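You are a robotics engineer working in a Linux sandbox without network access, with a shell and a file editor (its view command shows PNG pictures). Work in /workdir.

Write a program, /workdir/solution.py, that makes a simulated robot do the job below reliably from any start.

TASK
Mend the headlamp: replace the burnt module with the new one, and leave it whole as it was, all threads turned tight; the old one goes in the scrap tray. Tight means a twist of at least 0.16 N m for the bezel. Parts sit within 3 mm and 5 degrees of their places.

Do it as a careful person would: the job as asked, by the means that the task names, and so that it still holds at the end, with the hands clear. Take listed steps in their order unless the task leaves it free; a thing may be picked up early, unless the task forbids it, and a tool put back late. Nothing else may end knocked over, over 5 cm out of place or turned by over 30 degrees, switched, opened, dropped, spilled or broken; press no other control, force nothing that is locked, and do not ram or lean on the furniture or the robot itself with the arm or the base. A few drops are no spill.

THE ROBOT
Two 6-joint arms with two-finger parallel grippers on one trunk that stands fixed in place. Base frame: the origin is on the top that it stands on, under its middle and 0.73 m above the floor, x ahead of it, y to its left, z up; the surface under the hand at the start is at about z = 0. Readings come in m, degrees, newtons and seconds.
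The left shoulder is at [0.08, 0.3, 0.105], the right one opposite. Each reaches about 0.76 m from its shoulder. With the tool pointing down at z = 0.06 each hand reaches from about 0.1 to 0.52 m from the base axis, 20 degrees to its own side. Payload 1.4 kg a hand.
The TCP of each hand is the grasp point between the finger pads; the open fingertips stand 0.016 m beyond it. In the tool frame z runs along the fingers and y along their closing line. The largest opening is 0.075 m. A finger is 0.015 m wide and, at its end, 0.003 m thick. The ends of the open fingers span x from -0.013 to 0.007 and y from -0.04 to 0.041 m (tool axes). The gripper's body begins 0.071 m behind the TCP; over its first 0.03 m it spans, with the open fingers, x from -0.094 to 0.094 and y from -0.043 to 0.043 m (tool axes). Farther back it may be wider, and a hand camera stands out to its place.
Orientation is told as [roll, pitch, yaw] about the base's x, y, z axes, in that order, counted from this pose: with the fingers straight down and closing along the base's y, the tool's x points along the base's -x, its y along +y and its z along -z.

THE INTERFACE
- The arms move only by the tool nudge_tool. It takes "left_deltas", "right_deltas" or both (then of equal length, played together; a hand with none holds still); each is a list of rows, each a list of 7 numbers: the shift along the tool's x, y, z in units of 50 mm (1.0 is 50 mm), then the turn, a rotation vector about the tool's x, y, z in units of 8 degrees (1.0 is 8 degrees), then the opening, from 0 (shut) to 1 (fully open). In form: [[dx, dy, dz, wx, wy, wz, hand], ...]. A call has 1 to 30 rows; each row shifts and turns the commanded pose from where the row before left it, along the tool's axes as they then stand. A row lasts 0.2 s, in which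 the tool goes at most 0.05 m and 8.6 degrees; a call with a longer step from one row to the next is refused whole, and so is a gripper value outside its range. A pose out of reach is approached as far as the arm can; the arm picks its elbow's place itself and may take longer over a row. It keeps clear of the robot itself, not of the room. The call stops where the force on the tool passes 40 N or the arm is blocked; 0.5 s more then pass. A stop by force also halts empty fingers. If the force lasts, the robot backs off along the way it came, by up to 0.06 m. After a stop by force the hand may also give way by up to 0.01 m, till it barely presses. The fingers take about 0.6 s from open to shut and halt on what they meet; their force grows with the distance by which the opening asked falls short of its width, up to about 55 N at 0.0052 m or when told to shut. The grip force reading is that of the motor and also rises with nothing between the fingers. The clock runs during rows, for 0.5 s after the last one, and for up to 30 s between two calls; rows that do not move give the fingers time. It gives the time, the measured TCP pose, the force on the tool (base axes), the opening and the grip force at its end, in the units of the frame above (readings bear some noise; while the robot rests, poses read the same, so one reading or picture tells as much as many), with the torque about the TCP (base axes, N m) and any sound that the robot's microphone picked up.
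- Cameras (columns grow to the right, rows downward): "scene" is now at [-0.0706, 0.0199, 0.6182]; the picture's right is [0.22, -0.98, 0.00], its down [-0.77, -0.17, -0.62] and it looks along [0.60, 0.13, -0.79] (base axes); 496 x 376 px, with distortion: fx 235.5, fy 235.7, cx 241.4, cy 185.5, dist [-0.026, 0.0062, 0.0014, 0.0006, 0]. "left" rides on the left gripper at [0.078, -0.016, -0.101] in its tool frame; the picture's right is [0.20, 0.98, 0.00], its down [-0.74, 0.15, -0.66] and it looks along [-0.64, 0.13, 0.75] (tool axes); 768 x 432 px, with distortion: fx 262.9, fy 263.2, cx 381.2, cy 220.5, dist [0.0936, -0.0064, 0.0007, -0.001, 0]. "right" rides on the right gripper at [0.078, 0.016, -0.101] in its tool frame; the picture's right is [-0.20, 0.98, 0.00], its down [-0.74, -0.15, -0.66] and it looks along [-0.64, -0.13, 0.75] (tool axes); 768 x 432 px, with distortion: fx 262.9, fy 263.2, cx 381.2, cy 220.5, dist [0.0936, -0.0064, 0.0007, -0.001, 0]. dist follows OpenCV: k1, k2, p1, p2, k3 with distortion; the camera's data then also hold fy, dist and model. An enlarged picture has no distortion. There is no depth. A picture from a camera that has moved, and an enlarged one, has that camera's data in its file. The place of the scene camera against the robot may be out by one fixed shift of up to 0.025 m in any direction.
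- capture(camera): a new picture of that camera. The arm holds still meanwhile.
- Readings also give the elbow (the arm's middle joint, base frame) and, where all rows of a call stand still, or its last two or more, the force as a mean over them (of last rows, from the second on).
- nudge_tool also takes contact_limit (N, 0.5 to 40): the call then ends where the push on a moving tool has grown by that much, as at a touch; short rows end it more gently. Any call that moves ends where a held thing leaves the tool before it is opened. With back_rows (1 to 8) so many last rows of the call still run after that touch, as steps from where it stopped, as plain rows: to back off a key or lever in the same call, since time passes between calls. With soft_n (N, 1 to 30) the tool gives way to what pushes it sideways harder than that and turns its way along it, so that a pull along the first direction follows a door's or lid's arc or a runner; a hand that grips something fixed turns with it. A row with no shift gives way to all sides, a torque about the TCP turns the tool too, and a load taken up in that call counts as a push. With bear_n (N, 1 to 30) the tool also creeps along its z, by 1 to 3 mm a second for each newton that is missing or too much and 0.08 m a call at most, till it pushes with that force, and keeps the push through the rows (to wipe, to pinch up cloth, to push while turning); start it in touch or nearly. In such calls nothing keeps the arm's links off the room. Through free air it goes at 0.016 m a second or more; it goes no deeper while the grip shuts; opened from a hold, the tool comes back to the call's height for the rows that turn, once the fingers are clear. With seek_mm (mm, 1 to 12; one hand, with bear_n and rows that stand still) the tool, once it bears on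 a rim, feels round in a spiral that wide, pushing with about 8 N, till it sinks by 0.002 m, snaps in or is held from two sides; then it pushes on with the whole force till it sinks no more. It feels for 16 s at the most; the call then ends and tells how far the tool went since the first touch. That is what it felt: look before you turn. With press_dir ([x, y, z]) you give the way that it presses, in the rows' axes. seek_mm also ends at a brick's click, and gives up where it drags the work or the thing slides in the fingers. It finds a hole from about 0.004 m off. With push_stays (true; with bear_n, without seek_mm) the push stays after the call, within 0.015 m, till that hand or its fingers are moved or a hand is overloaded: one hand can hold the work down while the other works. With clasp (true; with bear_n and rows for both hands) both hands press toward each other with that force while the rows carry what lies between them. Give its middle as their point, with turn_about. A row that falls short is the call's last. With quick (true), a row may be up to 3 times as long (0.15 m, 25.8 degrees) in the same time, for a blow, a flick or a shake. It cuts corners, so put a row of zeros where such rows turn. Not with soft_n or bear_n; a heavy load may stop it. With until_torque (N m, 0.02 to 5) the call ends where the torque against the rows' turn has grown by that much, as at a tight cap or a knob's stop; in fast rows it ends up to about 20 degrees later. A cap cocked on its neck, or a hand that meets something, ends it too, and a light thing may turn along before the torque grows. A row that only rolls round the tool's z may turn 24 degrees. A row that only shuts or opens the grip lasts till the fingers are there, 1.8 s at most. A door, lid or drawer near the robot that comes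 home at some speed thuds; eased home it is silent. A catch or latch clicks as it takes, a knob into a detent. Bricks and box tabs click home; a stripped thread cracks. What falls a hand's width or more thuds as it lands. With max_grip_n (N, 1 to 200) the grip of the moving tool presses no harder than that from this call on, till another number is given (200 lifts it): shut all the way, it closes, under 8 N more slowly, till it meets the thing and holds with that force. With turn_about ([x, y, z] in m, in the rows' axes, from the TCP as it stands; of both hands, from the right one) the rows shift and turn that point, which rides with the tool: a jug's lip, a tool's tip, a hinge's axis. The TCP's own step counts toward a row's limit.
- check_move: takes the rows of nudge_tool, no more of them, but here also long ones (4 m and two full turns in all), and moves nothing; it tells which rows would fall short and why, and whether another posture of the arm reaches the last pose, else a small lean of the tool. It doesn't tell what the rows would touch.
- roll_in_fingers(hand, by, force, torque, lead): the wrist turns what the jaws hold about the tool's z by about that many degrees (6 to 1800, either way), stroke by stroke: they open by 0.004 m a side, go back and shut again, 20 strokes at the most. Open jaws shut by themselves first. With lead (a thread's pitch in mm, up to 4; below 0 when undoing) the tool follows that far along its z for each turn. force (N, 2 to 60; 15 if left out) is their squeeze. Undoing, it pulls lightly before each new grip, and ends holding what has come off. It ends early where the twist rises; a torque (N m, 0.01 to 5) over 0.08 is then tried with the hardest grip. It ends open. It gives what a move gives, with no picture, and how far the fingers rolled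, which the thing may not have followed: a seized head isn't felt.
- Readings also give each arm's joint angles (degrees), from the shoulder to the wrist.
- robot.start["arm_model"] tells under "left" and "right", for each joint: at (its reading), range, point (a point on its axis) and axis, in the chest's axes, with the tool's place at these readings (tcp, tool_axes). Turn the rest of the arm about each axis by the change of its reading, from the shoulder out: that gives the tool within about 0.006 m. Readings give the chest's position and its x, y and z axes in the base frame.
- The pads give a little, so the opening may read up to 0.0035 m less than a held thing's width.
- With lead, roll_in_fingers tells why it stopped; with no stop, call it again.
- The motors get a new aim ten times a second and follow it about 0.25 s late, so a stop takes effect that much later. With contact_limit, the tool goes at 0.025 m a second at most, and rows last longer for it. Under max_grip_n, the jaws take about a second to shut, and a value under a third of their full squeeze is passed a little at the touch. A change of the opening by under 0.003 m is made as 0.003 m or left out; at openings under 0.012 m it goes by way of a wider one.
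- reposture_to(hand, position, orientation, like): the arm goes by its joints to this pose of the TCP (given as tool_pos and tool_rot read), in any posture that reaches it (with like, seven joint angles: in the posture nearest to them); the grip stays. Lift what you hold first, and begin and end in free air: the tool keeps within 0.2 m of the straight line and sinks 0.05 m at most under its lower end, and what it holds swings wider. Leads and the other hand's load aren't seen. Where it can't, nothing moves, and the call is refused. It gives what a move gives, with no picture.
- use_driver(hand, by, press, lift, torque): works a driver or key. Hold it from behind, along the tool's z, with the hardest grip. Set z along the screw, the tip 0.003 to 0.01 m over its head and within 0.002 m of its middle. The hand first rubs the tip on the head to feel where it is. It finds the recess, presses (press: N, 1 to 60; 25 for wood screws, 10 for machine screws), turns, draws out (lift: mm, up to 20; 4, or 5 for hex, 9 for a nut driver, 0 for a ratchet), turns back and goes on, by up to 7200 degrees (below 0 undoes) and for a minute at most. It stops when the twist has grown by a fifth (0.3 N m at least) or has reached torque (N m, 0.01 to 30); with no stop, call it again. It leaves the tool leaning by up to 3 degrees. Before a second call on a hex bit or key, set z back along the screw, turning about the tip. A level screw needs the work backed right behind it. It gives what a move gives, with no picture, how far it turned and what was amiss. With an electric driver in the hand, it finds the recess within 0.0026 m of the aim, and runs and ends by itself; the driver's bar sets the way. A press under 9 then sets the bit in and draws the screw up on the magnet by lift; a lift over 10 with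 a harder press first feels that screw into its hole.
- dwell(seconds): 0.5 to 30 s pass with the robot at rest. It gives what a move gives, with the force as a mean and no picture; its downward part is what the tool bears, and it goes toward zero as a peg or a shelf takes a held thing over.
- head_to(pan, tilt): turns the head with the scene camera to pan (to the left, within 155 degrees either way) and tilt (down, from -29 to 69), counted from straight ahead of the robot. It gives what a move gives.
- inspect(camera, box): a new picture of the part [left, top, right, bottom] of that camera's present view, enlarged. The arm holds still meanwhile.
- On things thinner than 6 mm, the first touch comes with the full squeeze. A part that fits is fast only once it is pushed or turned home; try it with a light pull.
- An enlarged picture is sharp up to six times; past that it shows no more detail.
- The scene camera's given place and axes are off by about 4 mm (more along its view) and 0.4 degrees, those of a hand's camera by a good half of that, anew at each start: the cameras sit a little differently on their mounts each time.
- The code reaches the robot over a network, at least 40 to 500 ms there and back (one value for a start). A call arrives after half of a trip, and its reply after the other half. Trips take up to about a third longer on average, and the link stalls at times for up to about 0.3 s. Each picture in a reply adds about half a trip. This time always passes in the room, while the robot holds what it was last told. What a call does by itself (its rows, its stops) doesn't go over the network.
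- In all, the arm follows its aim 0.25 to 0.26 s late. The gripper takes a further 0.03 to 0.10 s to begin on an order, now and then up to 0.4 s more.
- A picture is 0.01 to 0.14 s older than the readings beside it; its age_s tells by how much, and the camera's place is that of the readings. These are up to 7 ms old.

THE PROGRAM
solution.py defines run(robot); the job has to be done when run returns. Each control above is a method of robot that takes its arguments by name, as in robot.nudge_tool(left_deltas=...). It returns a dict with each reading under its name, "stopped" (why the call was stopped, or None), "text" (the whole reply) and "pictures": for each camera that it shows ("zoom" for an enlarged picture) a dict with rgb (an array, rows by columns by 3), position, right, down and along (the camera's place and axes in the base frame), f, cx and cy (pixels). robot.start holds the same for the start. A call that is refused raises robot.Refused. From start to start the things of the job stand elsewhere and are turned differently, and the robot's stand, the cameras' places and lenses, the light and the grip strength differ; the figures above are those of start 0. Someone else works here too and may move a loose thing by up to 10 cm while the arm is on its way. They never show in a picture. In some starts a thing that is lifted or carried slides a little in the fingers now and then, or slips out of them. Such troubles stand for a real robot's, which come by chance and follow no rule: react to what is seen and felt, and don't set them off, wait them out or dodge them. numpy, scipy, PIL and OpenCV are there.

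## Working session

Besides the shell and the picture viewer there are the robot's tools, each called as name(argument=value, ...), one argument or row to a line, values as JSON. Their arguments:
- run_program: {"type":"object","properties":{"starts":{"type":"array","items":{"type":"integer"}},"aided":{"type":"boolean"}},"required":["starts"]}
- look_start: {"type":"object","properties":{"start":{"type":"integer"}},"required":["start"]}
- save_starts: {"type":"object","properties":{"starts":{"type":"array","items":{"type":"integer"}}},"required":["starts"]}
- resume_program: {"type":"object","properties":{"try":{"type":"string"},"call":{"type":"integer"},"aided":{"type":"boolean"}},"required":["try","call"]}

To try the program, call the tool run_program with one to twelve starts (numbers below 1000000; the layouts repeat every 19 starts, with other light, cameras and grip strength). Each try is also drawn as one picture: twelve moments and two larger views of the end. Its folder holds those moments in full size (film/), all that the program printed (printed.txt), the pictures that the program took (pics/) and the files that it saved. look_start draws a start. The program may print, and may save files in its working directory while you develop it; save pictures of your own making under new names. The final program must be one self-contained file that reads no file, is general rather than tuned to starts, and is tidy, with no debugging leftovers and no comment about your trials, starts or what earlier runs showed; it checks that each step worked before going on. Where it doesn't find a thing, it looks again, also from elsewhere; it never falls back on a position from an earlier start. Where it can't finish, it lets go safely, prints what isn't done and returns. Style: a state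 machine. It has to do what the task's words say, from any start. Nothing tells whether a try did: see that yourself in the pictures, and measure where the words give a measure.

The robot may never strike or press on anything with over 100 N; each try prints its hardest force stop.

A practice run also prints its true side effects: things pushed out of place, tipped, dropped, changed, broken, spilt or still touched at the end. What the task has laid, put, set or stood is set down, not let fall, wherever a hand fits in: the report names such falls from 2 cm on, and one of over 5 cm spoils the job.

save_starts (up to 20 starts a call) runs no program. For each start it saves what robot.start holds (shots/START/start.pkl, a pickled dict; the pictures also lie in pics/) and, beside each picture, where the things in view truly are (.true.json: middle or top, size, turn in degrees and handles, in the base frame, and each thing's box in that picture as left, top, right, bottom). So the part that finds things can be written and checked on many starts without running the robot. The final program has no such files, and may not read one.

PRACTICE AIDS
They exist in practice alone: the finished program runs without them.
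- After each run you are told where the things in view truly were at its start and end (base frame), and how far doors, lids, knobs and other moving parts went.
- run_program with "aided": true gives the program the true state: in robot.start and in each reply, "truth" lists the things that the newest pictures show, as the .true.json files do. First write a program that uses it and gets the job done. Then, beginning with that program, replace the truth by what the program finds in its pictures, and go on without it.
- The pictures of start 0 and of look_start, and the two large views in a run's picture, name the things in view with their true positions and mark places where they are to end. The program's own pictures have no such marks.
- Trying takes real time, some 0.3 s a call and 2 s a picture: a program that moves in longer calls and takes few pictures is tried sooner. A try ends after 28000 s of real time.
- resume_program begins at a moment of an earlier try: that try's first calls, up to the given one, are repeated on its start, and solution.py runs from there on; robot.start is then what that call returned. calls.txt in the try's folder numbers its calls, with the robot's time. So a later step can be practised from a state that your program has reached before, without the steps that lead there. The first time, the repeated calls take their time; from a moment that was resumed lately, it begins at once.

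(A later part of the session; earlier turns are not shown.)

View /workdir/runs/061_start500/film.png

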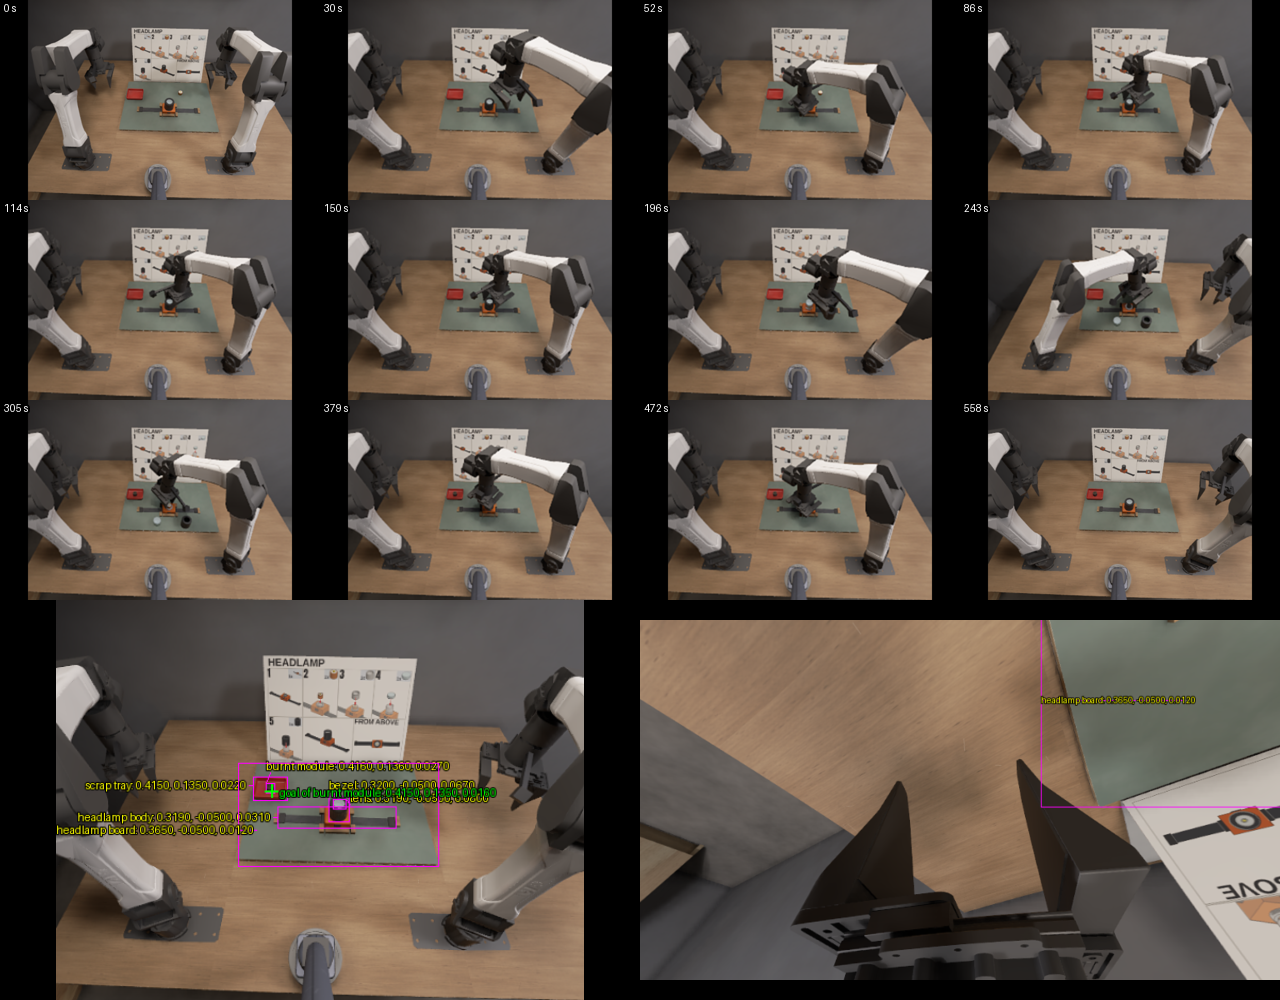

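run_program(
  starts=[512,513,514,515,516,517,518,519,520,521,522,523],
)

```text
start 512: the program ran to its end; ended at 653 s after 453 calls; force stops 0; side effects: none; picture: runs/062_start512/film.png
truly, at the start (base frame, m): new module middle [0.394, 0.005, 0.023], turned 124.0 degrees; lens middle [0.32, 0.05, 0.08], turned -90.0 degrees; bezel middle [0.32, 0.05, 0.067], turned -90.0 degrees; scrap tray top [0.415, 0.235, 0.016], turned -90.0 degrees; scrap tray middle [0.415, 0.235, 0.022], turned -90.0 degrees; headlamp board middle [0.365, 0.05, 0.012], turned -90.0 degrees; headlamp body middle [0.319, 0.05, 0.031], turned -90.0 degrees; headlamp leaflet middle [0.633, 0.05, 0.133], turned -90.0 degrees
truly, at the end (base frame, m): lens middle [0.319, 0.051, 0.08], turned -121.0 degrees; bezel middle [0.32, 0.05, 0.067], turned 28.0 degrees; burnt module middle [0.418, 0.236, 0.027], turned -57.0 degrees; scrap tray top [0.415, 0.235, 0.016], turned -90.0 degrees; scrap tray middle [0.415, 0.235, 0.022], turned -90.0 degrees; headlamp body middle [0.319, 0.05, 0.031], turned -91.0 degrees; headlamp board middle [0.365, 0.05, 0.012], turned -90.0 degrees
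The headlamp is mended and the burnt module is in the scrap tray.

start 513: the program ran to its end; ended at 598 s after 393 calls; force stops 0; side effects: none; picture: runs/062_start513/film.png
truly, at the start (base frame, m): new module middle [0.402, -0.144, 0.023], turned 163.0 degrees; lens middle [0.32, -0.1, 0.08], turned -90.0 degrees; bezel middle [0.32, -0.1, 0.067], turned -90.0 degrees; scrap tray top [0.415, 0.085, 0.016], turned -90.0 degrees; headlamp board middle [0.365, -0.1, 0.012], turned -90.0 degrees; headlamp body middle [0.319, -0.1, 0.031], turned -90.0 degrees; scrap tray middle [0.415, 0.085, 0.022], turned -90.0 degrees; headlamp leaflet middle [0.633, -0.1, 0.133], turned -90.0 degrees
truly, at the end (base frame, m): new module middle [0.319, -0.1, 0.054], turned 175.0 degrees; lens middle [0.32, -0.1, 0.08], turned -87.0 degrees; bezel middle [0.32, -0.1, 0.067], turned 31.0 degrees; burnt module middle [0.416, 0.084, 0.027], turned -61.0 degrees; scrap tray top [0.415, 0.085, 0.016], turned -90.0 degrees; headlamp body middle [0.319, -0.1, 0.031], turned -91.0 degrees; headlamp board middle [0.365, -0.1, 0.012], turned -90.0 degrees; scrap tray middle [0.415, 0.085, 0.022], turned -90.0 degrees; headlamp leaflet middle [0.633, -0.1, 0.133], turned -90.0 degrees
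The headlamp is mended and the burnt module is in the scrap tray.

start 514: the program ran to its end; ended at 635 s after 406 calls; force stops 0; side effects: none; picture: runs/062_start514/film.png
truly, at the start (base frame, m): new module middle [0.392, -0.086, 0.023], turned -175.0 degrees; lens middle [0.27, -0.05, 0.08], turned -90.0 degrees; bezel middle [0.27, -0.05, 0.067], turned -90.0 degrees; scrap tray top [0.365, 0.135, 0.016], turned -90.0 degrees; scrap tray middle [0.365, 0.135, 0.022], turned -90.0 degrees; headlamp board middle [0.315, -0.05, 0.012], turned -90.0 degrees; headlamp body middle [0.269, -0.05, 0.031], turned -90.0 degrees; headlamp leaflet middle [0.583, -0.05, 0.133], turned -90.0 degrees
truly, at the end (base frame, m): new module middle [0.27, -0.05, 0.054], turned -97.0 degrees; lens middle [0.269, -0.05, 0.08], turned -90.0 degrees; bezel middle [0.27, -0.05, 0.067], turned 63.0 degrees; burnt module middle [0.365, 0.133, 0.027], turned 2.0 degrees; scrap tray top [0.365, 0.135, 0.016], turned -90.0 degrees; scrap tray middle [0.365, 0.135, 0.022], turned -90.0 degrees; headlamp body middle [0.269, -0.05, 0.031], turned -91.0 degrees; headlamp board middle [0.315, -0.05, 0.012], turned -90.0 degrees; headlamp leaflet middle [0.583, -0.05, 0.133], turned -90.0 degrees
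The headlamp is mended and the burnt module is in the scrap tray.

start 515: the program ran to its end; ended at 1089 s after 631 calls; force stops 0; side effects: none; picture: runs/062_start515/film.png
truly, at the start (base frame, m): new module middle [0.424, -0.172, 0.023], turned -56.0 degrees; lens middle [0.32, 0.0, 0.08], turned -90.0 degrees; bezel middle [0.32, 0.0, 0.067], turned -90.0 degrees; scrap tray top [0.415, 0.185, 0.016], turned -90.0 degrees; scrap tray middle [0.415, 0.185, 0.022], turned -90.0 degrees; headlamp board middle [0.365, 0.0, 0.012], turned -90.0 degrees; headlamp body middle [0.319, 0.0, 0.031], turned -90.0 degrees; headlamp leaflet middle [0.633, 0.0, 0.133], turned -90.0 degrees
truly, at the end (base frame, m): reflector middle [0.319, 0.0, 0.067], turned -78.0 degrees; lens middle [0.319, 0.0, 0.08], turned -79.0 degrees; bezel middle [0.32, 0.0, 0.067], turned 30.0 degrees; burnt module middle [0.421, 0.154, 0.028], turned 157.0 degrees; scrap tray top [0.424, 0.156, 0.016], turned -51.0 degrees; scrap tray middle [0.424, 0.156, 0.022], turned -51.0 degrees; headlamp body middle [0.319, 0.0, 0.031], turned -91.0 degrees; headlamp board middle [0.365, 0.0, 0.012], turned -90.0 degrees
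Trying to put the burnt module in the scrap tray: the left arm stopped (stopped in row 6 (left hand): the held thing left the tool; the commanded pose is now the measured one).
Trying to put the burnt module in the scrap tray: the burnt module has toppled.
Trying to put the burnt module in the scrap tray: the left arm stopped (stopped in row 1 (left hand): the held thing left the tool; the commanded pose is now the measured one).
Trying to put the burnt module in the scrap tray: the left arm stopped (stopped in row 1 (left hand): the held thing left the tool; the commanded pose is now the measured one).
Trying to put the burnt module in the scrap tray: the left arm stopped (stopped in row 1 (left hand): the held thing left the tool; the commanded pose is now the measured one).
Trying to put the burnt module in the scrap tray: the left arm stopped (stopped in row 1 (left hand): the held thing left the tool; the commanded pose is now the measured one).
Trying to put the burnt module in the scrap tray: the fingers did not close on the burnt module.
Trying to put the burnt module in the scrap tray: the left arm stopped (stopped in row 1 (left hand): the held thing left the tool; the commanded pose is now the measured one).
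The headlamp is mended and the burnt module is in the scrap tray.

start 516: the program ran to its end; ended at 559 s after 419 calls; force stops 0; side effects: none; picture: runs/062_start516/film.png
truly, at the start (base frame, m): new module middle [0.386, -0.207, 0.023], turned 118.0 degrees; lens middle [0.27, -0.05, 0.08], turned -90.0 degrees; bezel middle [0.27, -0.05, 0.067], turned -90.0 degrees; scrap tray top [0.374, -0.081, 0.016], turned -142.0 degrees; scrap tray middle [0.374, -0.081, 0.022], turned -142.0 degrees; headlamp board middle [0.315, -0.05, 0.012], turned -90.0 degrees; headlamp body middle [0.269, -0.05, 0.031], turned -90.0 degrees; headlamp leaflet middle [0.583, -0.05, 0.133], turned -90.0 degrees
truly, at the end (base frame, m): new module middle [0.269, -0.05, 0.054], turned 152.0 degrees; lens middle [0.268, -0.05, 0.08], turned -91.0 degrees; bezel middle [0.27, -0.05, 0.067], turned 84.0 degrees; burnt module middle [0.376, -0.082, 0.027], turned -166.0 degrees; scrap tray top [0.374, -0.081, 0.016], turned -142.0 degrees; scrap tray middle [0.374, -0.081, 0.022], turned -142.0 degrees; headlamp body middle [0.269, -0.05, 0.031], turned -91.0 degrees; headlamp board middle [0.315, -0.05, 0.012], turned -90.0 degrees; headlamp leaflet middle [0.583, -0.05, 0.133], turned -90.0 degrees
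The headlamp is mended and the burnt module is in the scrap tray.

start 517: the program ran to its end; ended at 666 s after 430 calls; force stops 0; side effects: none; picture: runs/062_start517/film.png
truly, at the start (base frame, m): new module middle [0.329, -0.15, 0.023], turned 168.0 degrees; lens middle [0.22, 0.0, 0.08], turned -90.0 degrees; bezel middle [0.22, 0.0, 0.067], turned -90.0 degrees; scrap tray top [0.316, 0.021, 0.016], turned -118.0 degrees; scrap tray middle [0.316, 0.021, 0.022], turned -118.0 degrees; headlamp leaflet middle [0.533, 0.0, 0.133], turned -90.0 degrees; headlamp board middle [0.265, 0.0, 0.012], turned -90.0 degrees; headlamp body middle [0.219, 0.0, 0.031], turned -90.0 degrees
truly, at the end (base frame, m): lens middle [0.22, -0.001, 0.08], turned -26.0 degrees; bezel middle [0.22, 0.0, 0.067], turned 23.0 degrees; burnt module middle [0.316, 0.019, 0.027], turned -135.0 degrees; scrap tray top [0.316, 0.021, 0.016], turned -118.0 degrees; scrap tray middle [0.316, 0.021, 0.022], turned -118.0 degrees; headlamp body middle [0.219, 0.0, 0.031], turned -91.0 degrees; headlamp board middle [0.265, 0.0, 0.012], turned -90.0 degrees; headlamp leaflet middle [0.533, 0.0, 0.133], turned -90.0 degrees
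The headlamp is mended and the burnt module is in the scrap tray.

start 518: the program ran to its end; ended at 641 s after 412 calls; force stops 0; side effects: none; picture: runs/062_start518/film.png
truly, at the start (base frame, m): new module middle [0.471, -0.144, 0.023], turned 138.0 degrees; lens middle [0.32, -0.05, 0.08], turned -90.0 degrees; bezel middle [0.32, -0.05, 0.067], turned -90.0 degrees; scrap tray top [0.415, 0.135, 0.016], turned -90.0 degrees; scrap tray middle [0.415, 0.135, 0.022], turned -90.0 degrees; headlamp board middle [0.365, -0.05, 0.012], turned -90.0 degrees; headlamp body middle [0.319, -0.05, 0.031], turned -90.0 degrees; headlamp leaflet middle [0.633, -0.05, 0.133], turned -90.0 degrees
truly, at the end (base frame, m): new module middle [0.32, -0.051, 0.054], turned 158.0 degrees; lens middle [0.319, -0.05, 0.08], turned -87.0 degrees; bezel middle [0.32, -0.05, 0.067], turned 31.0 degrees; burnt module middle [0.417, 0.135, 0.027], turned -60.0 degrees; scrap tray top [0.415, 0.135, 0.016], turned -90.0 degrees; scrap tray middle [0.415, 0.135, 0.022], turned -90.0 degrees; headlamp body middle [0.319, -0.05, 0.031], turned -91.0 degrees; headlamp board middle [0.365, -0.05, 0.012], turned -90.0 degrees
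The headlamp is mended and the burnt module is in the scrap tray.

start 519: the program ran to its end; ended at 556 s after 405 calls; force stops 0; side effects: none; picture: runs/062_start519/film.png
truly, at the start (base frame, m): new module middle [0.434, -0.12, 0.023], turned -35.0 degrees; lens middle [0.32, -0.05, 0.08], turned -90.0 degrees; bezel middle [0.32, -0.05, 0.067], turned -90.0 degrees; scrap tray top [0.415, 0.135, 0.016], turned -90.0 degrees; scrap tray middle [0.415, 0.135, 0.022], turned -90.0 degrees; headlamp board middle [0.365, -0.05, 0.012], turned -90.0 degrees; headlamp body middle [0.319, -0.05, 0.031], turned -90.0 degrees; headlamp leaflet middle [0.633, -0.05, 0.133], turned -90.0 degrees
truly, at the end (base frame, m): new module middle [0.319, -0.05, 0.054], turned -18.0 degrees; lens middle [0.319, -0.05, 0.08], turned -91.0 degrees; bezel middle [0.32, -0.05, 0.067], turned 25.0 degrees; burnt module middle [0.416, 0.135, 0.027], turned -61.0 degrees; scrap tray top [0.415, 0.135, 0.016], turned -90.0 degrees; scrap tray middle [0.415, 0.135, 0.022], turned -90.0 degrees; headlamp body middle [0.319, -0.05, 0.031], turned -91.0 degrees; headlamp board middle [0.365, -0.05, 0.012], turned -90.0 degrees
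The headlamp is mended and the burnt module is in the scrap tray.

start 520: the program ran to its end; ended at 660 s after 453 calls; force stops 0; side effects: none; picture: runs/062_start520/film.png
truly, at the start (base frame, m): new module middle [0.428, -0.112, 0.023], turned 96.0 degrees; lens middle [0.32, 0.0, 0.08], turned -90.0 degrees; bezel middle [0.32, 0.0, 0.067], turned -90.0 degrees; scrap tray top [0.415, 0.185, 0.016], turned -90.0 degrees; scrap tray middle [0.415, 0.185, 0.022], turned -90.0 degrees; headlamp board middle [0.365, 0.0, 0.012], turned -90.0 degrees; headlamp body middle [0.319, 0.0, 0.031], turned -90.0 degrees; headlamp leaflet middle [0.633, 0.0, 0.133], turned -90.0 degrees
truly, at the end (base frame, m): lens middle [0.32, 0.0, 0.08], turned -90.0 degrees; bezel middle [0.32, 0.0, 0.067], turned 25.0 degrees; burnt module middle [0.416, 0.184, 0.027], turned -26.0 degrees; scrap tray top [0.415, 0.185, 0.016], turned -90.0 degrees; scrap tray middle [0.415, 0.185, 0.022], turned -90.0 degrees; headlamp body middle [0.319, 0.0, 0.031], turned -91.0 degrees; headlamp board middle [0.365, 0.0, 0.012], turned -90.0 degrees
Trying to put in the new module: the right arm stopped (stopped in row 7 (right hand): the held thing left the tool; the commanded pose is now the measured one).
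The headlamp is mended and the burnt module is in the scrap tray.

start 521: the program ran to its end; ended at 568 s after 392 calls; force stops 0; side effects: none; picture: runs/062_start521/film.png
truly, at the start (base frame, m): new module middle [0.386, -0.207, 0.023], turned 70.0 degrees; lens middle [0.32, 0.0, 0.08], turned -90.0 degrees; bezel middle [0.32, 0.0, 0.067], turned -90.0 degrees; scrap tray top [0.441, -0.015, 0.016], turned -73.0 degrees; scrap tray middle [0.441, -0.015, 0.022], turned -73.0 degrees; headlamp board middle [0.365, 0.0, 0.012], turned -90.0 degrees; headlamp body middle [0.319, 0.0, 0.031], turned -90.0 degrees; headlamp leaflet middle [0.633, 0.0, 0.133], turned -90.0 degrees
truly, at the end (base frame, m): lens middle [0.319, -0.001, 0.08], turned -88.0 degrees; bezel middle [0.32, 0.0, 0.067], turned 27.0 degrees; burnt module middle [0.443, -0.014, 0.027], turned -102.0 degrees; scrap tray top [0.441, -0.015, 0.016], turned -73.0 degrees; headlamp body middle [0.319, 0.0, 0.031], turned -91.0 degrees; headlamp board middle [0.365, 0.0, 0.012], turned -90.0 degrees; scrap tray middle [0.441, -0.015, 0.022], turned -73.0 degrees
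The headlamp is mended and the burnt module is in the scrap tray.

start 522: the program ran to its end; ended at 626 s after 414 calls; force stops 0; side effects: none; picture: runs/062_start522/film.png
truly, at the start (base frame, m): new module middle [0.363, -0.085, 0.023], turned -82.0 degrees; lens middle [0.27, -0.1, 0.08], turned -90.0 degrees; bezel middle [0.27, -0.1, 0.067], turned -90.0 degrees; scrap tray top [0.365, 0.085, 0.016], turned -90.0 degrees; scrap tray middle [0.365, 0.085, 0.022], turned -90.0 degrees; headlamp board middle [0.315, -0.1, 0.012], turned -90.0 degrees; headlamp body middle [0.269, -0.1, 0.031], turned -90.0 degrees; headlamp leaflet middle [0.583, -0.1, 0.133], turned -90.0 degrees
truly, at the end (base frame, m): new module middle [0.269, -0.1, 0.054], turned -75.0 degrees; reflector middle [0.269, -0.101, 0.067], turned -90.0 degrees; lens middle [0.268, -0.101, 0.08], turned -91.0 degrees; bezel middle [0.27, -0.1, 0.067], turned 25.0 degrees; burnt module middle [0.366, 0.084, 0.027], turned -61.0 degrees; scrap tray top [0.365, 0.085, 0.016], turned -90.0 degrees; scrap tray middle [0.365, 0.085, 0.022], turned -90.0 degrees; headlamp body middle [0.269, -0.1, 0.031], turned -91.0 degrees; headlamp board middle [0.315, -0.1, 0.012], turned -90.0 degrees; headlamp leaflet middle [0.583, -0.1, 0.133], turned -90.0 degrees
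The headlamp is mended and the burnt module is in the scrap tray.

start 523: the program ran to its end; ended at 537 s after 379 calls; force stops 0; side effects: none; picture: runs/062_start523/film.png
truly, at the start (base frame, m): new module middle [0.42, -0.013, 0.023], turned 131.0 degrees; lens middle [0.32, 0.05, 0.08], turned -90.0 degrees; bezel middle [0.32, 0.05, 0.067], turned -90.0 degrees; scrap tray top [0.415, 0.235, 0.016], turned -90.0 degrees; scrap tray middle [0.415, 0.235, 0.022], turned -90.0 degrees; headlamp board middle [0.365, 0.05, 0.012], turned -90.0 degrees; headlamp body middle [0.319, 0.05, 0.031], turned -90.0 degrees; headlamp leaflet middle [0.633, 0.05, 0.133], turned -90.0 degrees
truly, at the end (base frame, m): lens middle [0.32, 0.05, 0.08], turned -91.0 degrees; bezel middle [0.32, 0.05, 0.067], turned 35.0 degrees; burnt module middle [0.416, 0.235, 0.027], turned -57.0 degrees; scrap tray top [0.415, 0.235, 0.016], turned -90.0 degrees; scrap tray middle [0.415, 0.235, 0.022], turned -90.0 degrees; headlamp body middle [0.319, 0.05, 0.031], turned -91.0 degrees; headlamp board middle [0.365, 0.05, 0.012], turned -90.0 degrees
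The headlamp is mended and the burnt module is in the scrap tray.
```

View /workdir/runs/062_start515/film.png

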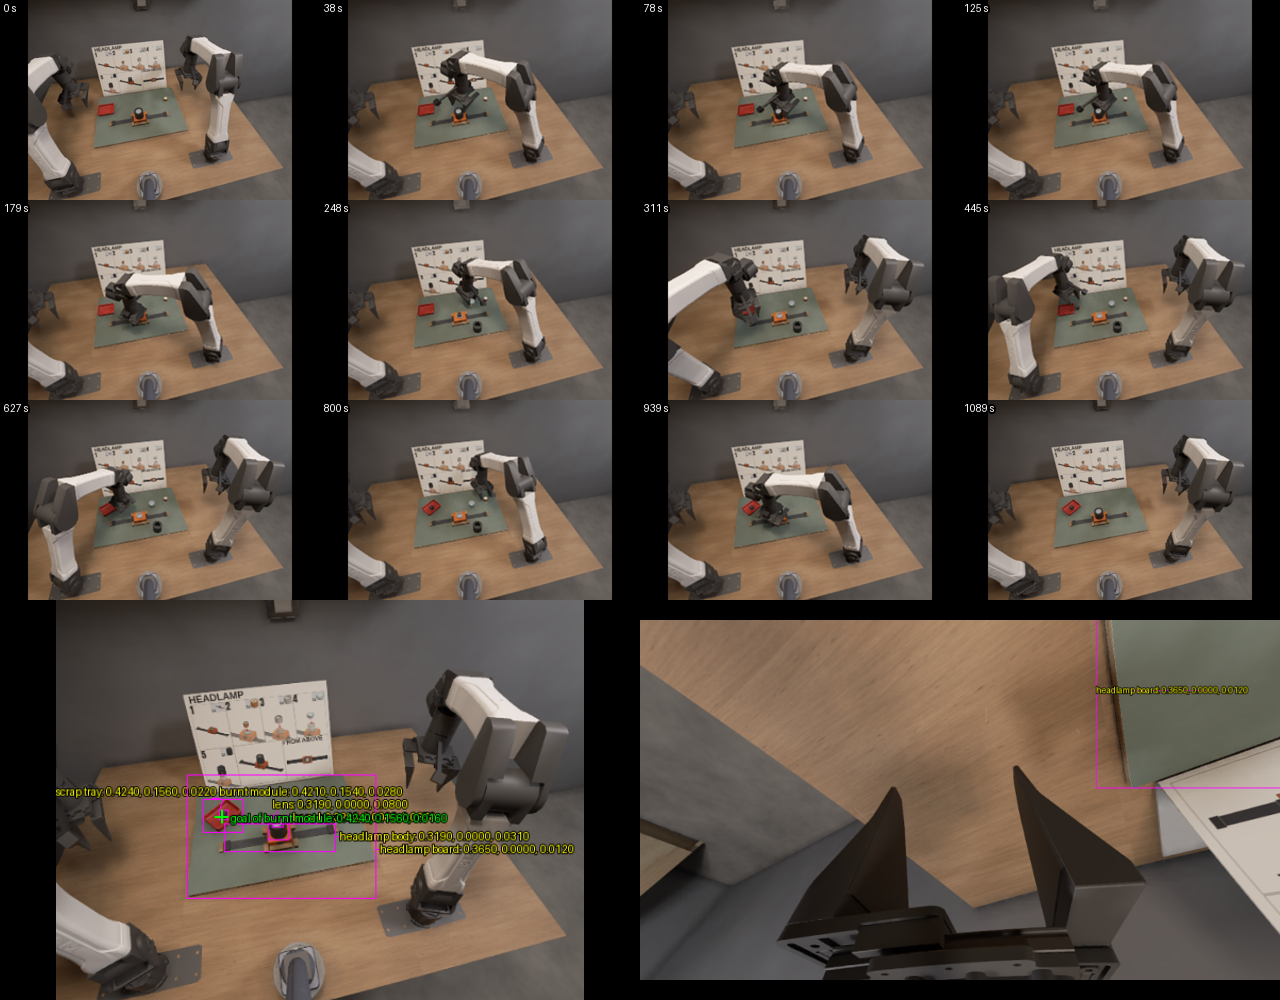

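```bash
cd /workdir && ls runs/062_start515 && cat runs/062_start515/printed.txt | cut -c1-220 && ls runs/062_start515/pics | wc -l && head -5 runs/062_start515/calls.txt | cut -c1-300 && grep -n "left the tool" runs/062_start515/calls.txt | cut -c1-260
```

```text
calls.txt
film
film.png
pics
printed.txt
solution.py
Trying to put the burnt module in the scrap tray: the left arm stopped (stopped in row 6 (left hand): the held thing left the tool; the commanded pose is now the measured one).
Trying to put the burnt module in the scrap tray: the burnt module has toppled.
Trying to put the burnt module in the scrap tray: the left arm stopped (stopped in row 1 (left hand): the held thing left the tool; the commanded pose is now the measured one).
Trying to put the burnt module in the scrap tray: the left arm stopped (stopped in row 1 (left hand): the held thing left the tool; the commanded pose is now the measured one).
Trying to put the burnt module in the scrap tray: the left arm stopped (stopped in row 1 (left hand): the held thing left the tool; the commanded pose is now the measured one).
Trying to put the burnt module in the scrap tray: the left arm stopped (stopped in row 1 (left hand): the held thing left the tool; the commanded pose is now the measured one).
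Trying to put the burnt module in the scrap tray: the fingers did not close on the burnt module.
Trying to put the burnt module in the scrap tray: the left arm stopped (stopped in row 1 (left hand): the held thing left the tool; the commanded pose is now the measured one).
The headlamp is mended and the burnt module is in the scrap tray.
476
1 1.0 s nudge_tool
2 2.8 s nudge_tool
3 3.7 s nudge_tool
4 5.8 s nudge_tool
5 5.9 s inspect
```

```bash
cd /workdir && ls runs/062_start515/pics | grep png | tr '\n' ' ' | cut -c1-6000; echo; ls runs/062_start515/film; awk '$2>270 && $2<790' runs/062_start515/calls.txt | awk '{printf "%s:%s:%s ", $1,$2,substr($4,1,3)}' | cut -c1-6000; cat mont.py
```

```text
000_left.png 000_right.png 000_scene.png 006_zoom.png 008_left.png 011_left.png 013_left.png 014_left.png 015_zoom.png 020_right.png 022_right.png 025_right.png 026_right.png 027_zoom.png 028_right.png 032_right.png 033_zoom.png 039_right.png 040_zoom.png 043_right.png 044_zoom.png 046_right.png 047_zoom.png 058_right.png 059_zoom.png 062_right.png 063_zoom.png 073_right.png 074_zoom.png 085_right.png 086_zoom.png 097_right.png 098_zoom.png 100_right.png 101_zoom.png 112_right.png 113_zoom.png 122_right.png 123_zoom.png 128_right.png 129_zoom.png 133_right.png 135_right.png 137_right.png 139_right.png 141_right.png 143_right.png 144_zoom.png 148_right.png 149_zoom.png 154_right.png 155_zoom.png 159_right.png 160_zoom.png 161_right.png 162_zoom.png 166_right.png 167_zoom.png 168_right.png 169_zoom.png 171_right.png 172_zoom.png 173_right.png 174_zoom.png 177_right.png 178_zoom.png 179_right.png 180_zoom.png 183_right.png 184_zoom.png 185_right.png 186_zoom.png 191_right.png 192_zoom.png 193_right.png 194_zoom.png 199_right.png 200_zoom.png 205_left.png 206_zoom.png 207_left.png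 208_zoom.png 212_left.png 213_zoom.png 214_left.png 215_zoom.png 217_left.png 218_zoom.png 219_left.png 220_zoom.png 223_left.png 224_zoom.png 225_left.png 226_zoom.png 229_left.png 230_zoom.png 237_left.png 238_left.png 240_zoom.png 242_left.png 244_left.png 247_left.png 250_right.png 252_right.png 254_right.png 272_left.png 273_zoom.png 274_left.png 275_zoom.png 276_left.png 277_zoom.png 278_left.png 281_zoom.png 284_left.png 286_left.png 288_left.png 291_right.png 293_right.png 296_right.png 304_zoom.png 307_left.png 309_left.png 311_left.png 313_left.png 319_left.png 325_left.png 327_left.png 329_left.png 332_left.png 337_left.png 344_left.png 346_left.png 348_left.png 350_left.png 356_left.png 363_left.png 365_left.png 367_left.png 370_left.png 375_left.png 383_left.png 385_left.png 387_left.png 389_left.png 394_left.png 403_left.png 405_left.png 407_left.png 409_left.png 415_left.png 422_left.png 424_left.png 426_left.png 428_left.png 434_left.png 440_left.png 443_left.png 446_left.png 452_left.png 455_left.png 457_left.png 459_left.png 463_right.png 464_zoom.png 468_right.png 469_zoom.png 472_right.png 473_zoom.png 475_right.png 476_zoom.png 479_right.png 480_zoom.png 484_right.png 485_zoom.png 487_right.png 488_zoom.png 490_right.png 491_zoom.png 494_right.png 495_zoom.png 496_right.png 497_zoom.png 500_right.png 501_zoom.png 505_right.png 506_zoom.png 508_right.png 509_zoom.png 513_right.png 514_zoom.png 515_right.png 516_zoom.png 521_right.png 522_zoom.png 524_right.png 525_zoom.png 526_right.png 527_zoom.png 529_right.png 530_zoom.png 533_right.png 534_zoom.png 535_right.png 536_zoom.png 539_right.png 540_zoom.png 544_right.png 545_zoom.png 548_right.png 549_zoom.png 554_right.png 555_zoom.png 557_right.png 558_zoom.png 561_right.png 562_zoom.png 565_right.png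 566_zoom.png 571_right.png 572_zoom.png 574_right.png 575_zoom.png 592_right.png 593_zoom.png 609_right.png 610_zoom.png 627_right.png 628_zoom.png 630_right.png 631_zoom.png 633_right.png 634_zoom.png 650_right.png 651_zoom.png 668_right.png 669_zoom.png 683_right.png 684_zoom.png 

00_0s.png
01_38s.png
02_78s.png
03_125s.png
04_179s.png
05_248s.png
06_311s.png
07_445s.png
08_627s.png
09_800s.png
10_939s.png
11_1089s.png
180:270.1:nud 181:270.2:cap 182:270.6:ins 183:270.9:cap 184:271.2:ins 185:274.2:nud 186:274.4:cap 187:274.7:ins 188:275.1:cap 189:275.4:ins 190:278.4:nud 191:278.6:cap 192:278.9:ins 193:279.2:cap 194:279.5:ins 195:282.5:nud 196:284.1:nud 197:284.2:cap 198:284.5:ins 199:285.6:nud 200:287.9:nud 201:289.0:nud 202:292.3:nud 203:293.3:nud 204:293.5:cap 205:293.9:cap 206:299.5:nud 207:299.6:ins 208:302.9:nud 209:303.0:cap 210:306.0:nud 211:306.2:cap 212:311.0:nud 213:311.1:cap 214:314.6:nud 215:317.6:nud 216:317.8:cap 217:320.8:nud 218:320.9:cap 219:325.7:nud 220:325.9:cap 221:330.7:nud 222:331.8:nud 223:333.0:nud 224:336.9:nud 225:337.9:nud 226:339.0:nud 227:342.5:nud 228:343.4:nud 229:344.6:nud 230:348.1:nud 231:349.1:nud 232:350.7:nud 233:354.6:nud 234:358.5:nud 235:359.3:nud 236:359.5:cap 237:359.8:ins 238:360.1:cap 239:360.4:ins 240:360.8:cap 241:361.3:ins 242:361.7:cap 243:362.9:nud 244:366.9:nud 245:367.0:ins 246:370.3:nud 247:370.5:cap 248:373.5:nud 249:373.7:cap 250:378.5:nud 251:378.7:cap 252:382.1:nud 253:385.2:nud 254:385.4:cap 255:388.3:nud 256:388.4:cap 257:393.3:nud 258:393.4:cap 259:398.3:nud 260:399.1:nud 261:400.4:nud 262:405.7:nud 263:407.1:nud 264:408.2:nud 265:412.1:nud 266:412.2:ins 267:415.9:nud 268:416.0:cap 269:418.8:nud 270:419.0:cap 271:421.8:nud 272:421.9:cap 273:424.8:nud 274:425.1:cap 275:445.3:nud 276:446.2:nud 277:447.1:nud 278:449.3:nud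 279:449.4:cap 280:452.4:nud 281:456.6:nud 282:458.0:nud 283:458.9:nud 284:460.2:nud 285:460.3:cap 286:463.1:nud 287:463.3:cap 288:466.1:nud 289:466.2:cap 290:469.0:nud 291:469.1:cap 292:488.9:nud 293:490.2:nud 294:491.0:nud 295:493.1:nud 296:493.2:cap 297:496.2:nud 298:500.0:nud 299:501.6:nud 300:502.4:nud 301:503.9:nud 302:504.1:cap 303:507.0:nud 304:507.2:cap 305:510.1:nud 306:510.2:cap 307:513.0:nud 308:513.2:cap 309:528.9:nud 310:530.4:nud 311:531.4:nud 312:533.5:nud 313:533.6:cap 314:536.7:nud 315:540.4:nud 316:541.9:nud 317:542.7:nud 318:549.4:nud 319:550.3:nud 320:550.4:cap 321:553.2:nud 322:553.4:cap 323:556.2:nud 324:556.3:cap 325:559.1:nud 326:559.3:cap 327:573.8:nud 328:575.1:nud 329:575.9:nud 330:578.0:nud 331:578.1:cap 332:581.2:nud 333:585.2:nud 334:586.7:nud 335:587.5:nud 336:594.3:nud 337:595.4:nud 338:595.5:cap 339:598.3:nud 340:598.5:cap 341:601.3:nud 342:601.4:cap 343:604.2:nud 344:604.4:cap 345:619.9:nud 346:621.2:nud 347:622.0:nud 348:624.1:nud 349:624.2:cap 350:627.2:nud 351:631.3:nud 352:632.5:nud 353:634.2:nud 354:635.1:nud 355:641.8:nud 356:642.8:nud 357:643.0:cap 358:645.8:nud 359:646.0:cap 360:648.8:nud 361:648.9:cap 362:651.7:nud 363:651.9:cap 364:667.5:nud 365:668.4:nud 366:669.3:nud 367:671.1:nud 368:671.3:cap 369:674.3:nud 370:678.4:nud 371:679.9:nud 372:680.8:nud 373:687.5:nud 374:688.5:nud 375:688.7:cap 376:691.5:nud 377:691.6:cap 378:694.6:nud 379:694.8:cap 380:697.7:nud 381:697.9:cap 382:717.7:nud 383:719.0:nud 384:720.1:nud 385:722.2:nud 386:722.4:cap 387:725.4:nud 388:728.3:nud 389:730.6:nud 390:731.5:nud 391:733.2:nud 392:733.3:cap 393:734.4:nud 394:739.9:nud 395:740.0:cap 396:741.0:nud 397:741.9:nud 398:742.0:cap 399:743.9:nud 400:745.8:nud 401:746.8:nud 402:748.5:nud 403:754.8:nud 404:755.0:cap 405:757.8:nud 406:757.9:cap 407:760.9:nud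 408:761.0:cap 409:763.8:nud 410:764.0:cap 411:785.1:nud 412:787.7:nud 413:789.8:nud 414:789.9:cap 
import sys
from PIL import Image
def mont(fs,out,cols=2,scale=1.0):
    ims=[Image.open(f).convert('RGB') if isinstance(f,str) else Image.fromarray(f) for f in fs]
    if scale!=1: ims=[i.resize((int(i.width*scale),int(i.height*scale)),Image.LANCZOS) for i in ims]
    W=max(i.width for i in ims);H=max(i.height for i in ims)
    m=Image.new('RGB',(W*cols,H*((len(ims)+cols-1)//cols)))
    for i,im in enumerate(ims): m.paste(im,((i%cols)*W,(i//cols)*H))
    m.save(out)
if __name__=='__main__':
    mont(sys.argv[3:],'/workdir/pics/m.png',int(sys.argv[1]),float(sys.argv[2]))
```

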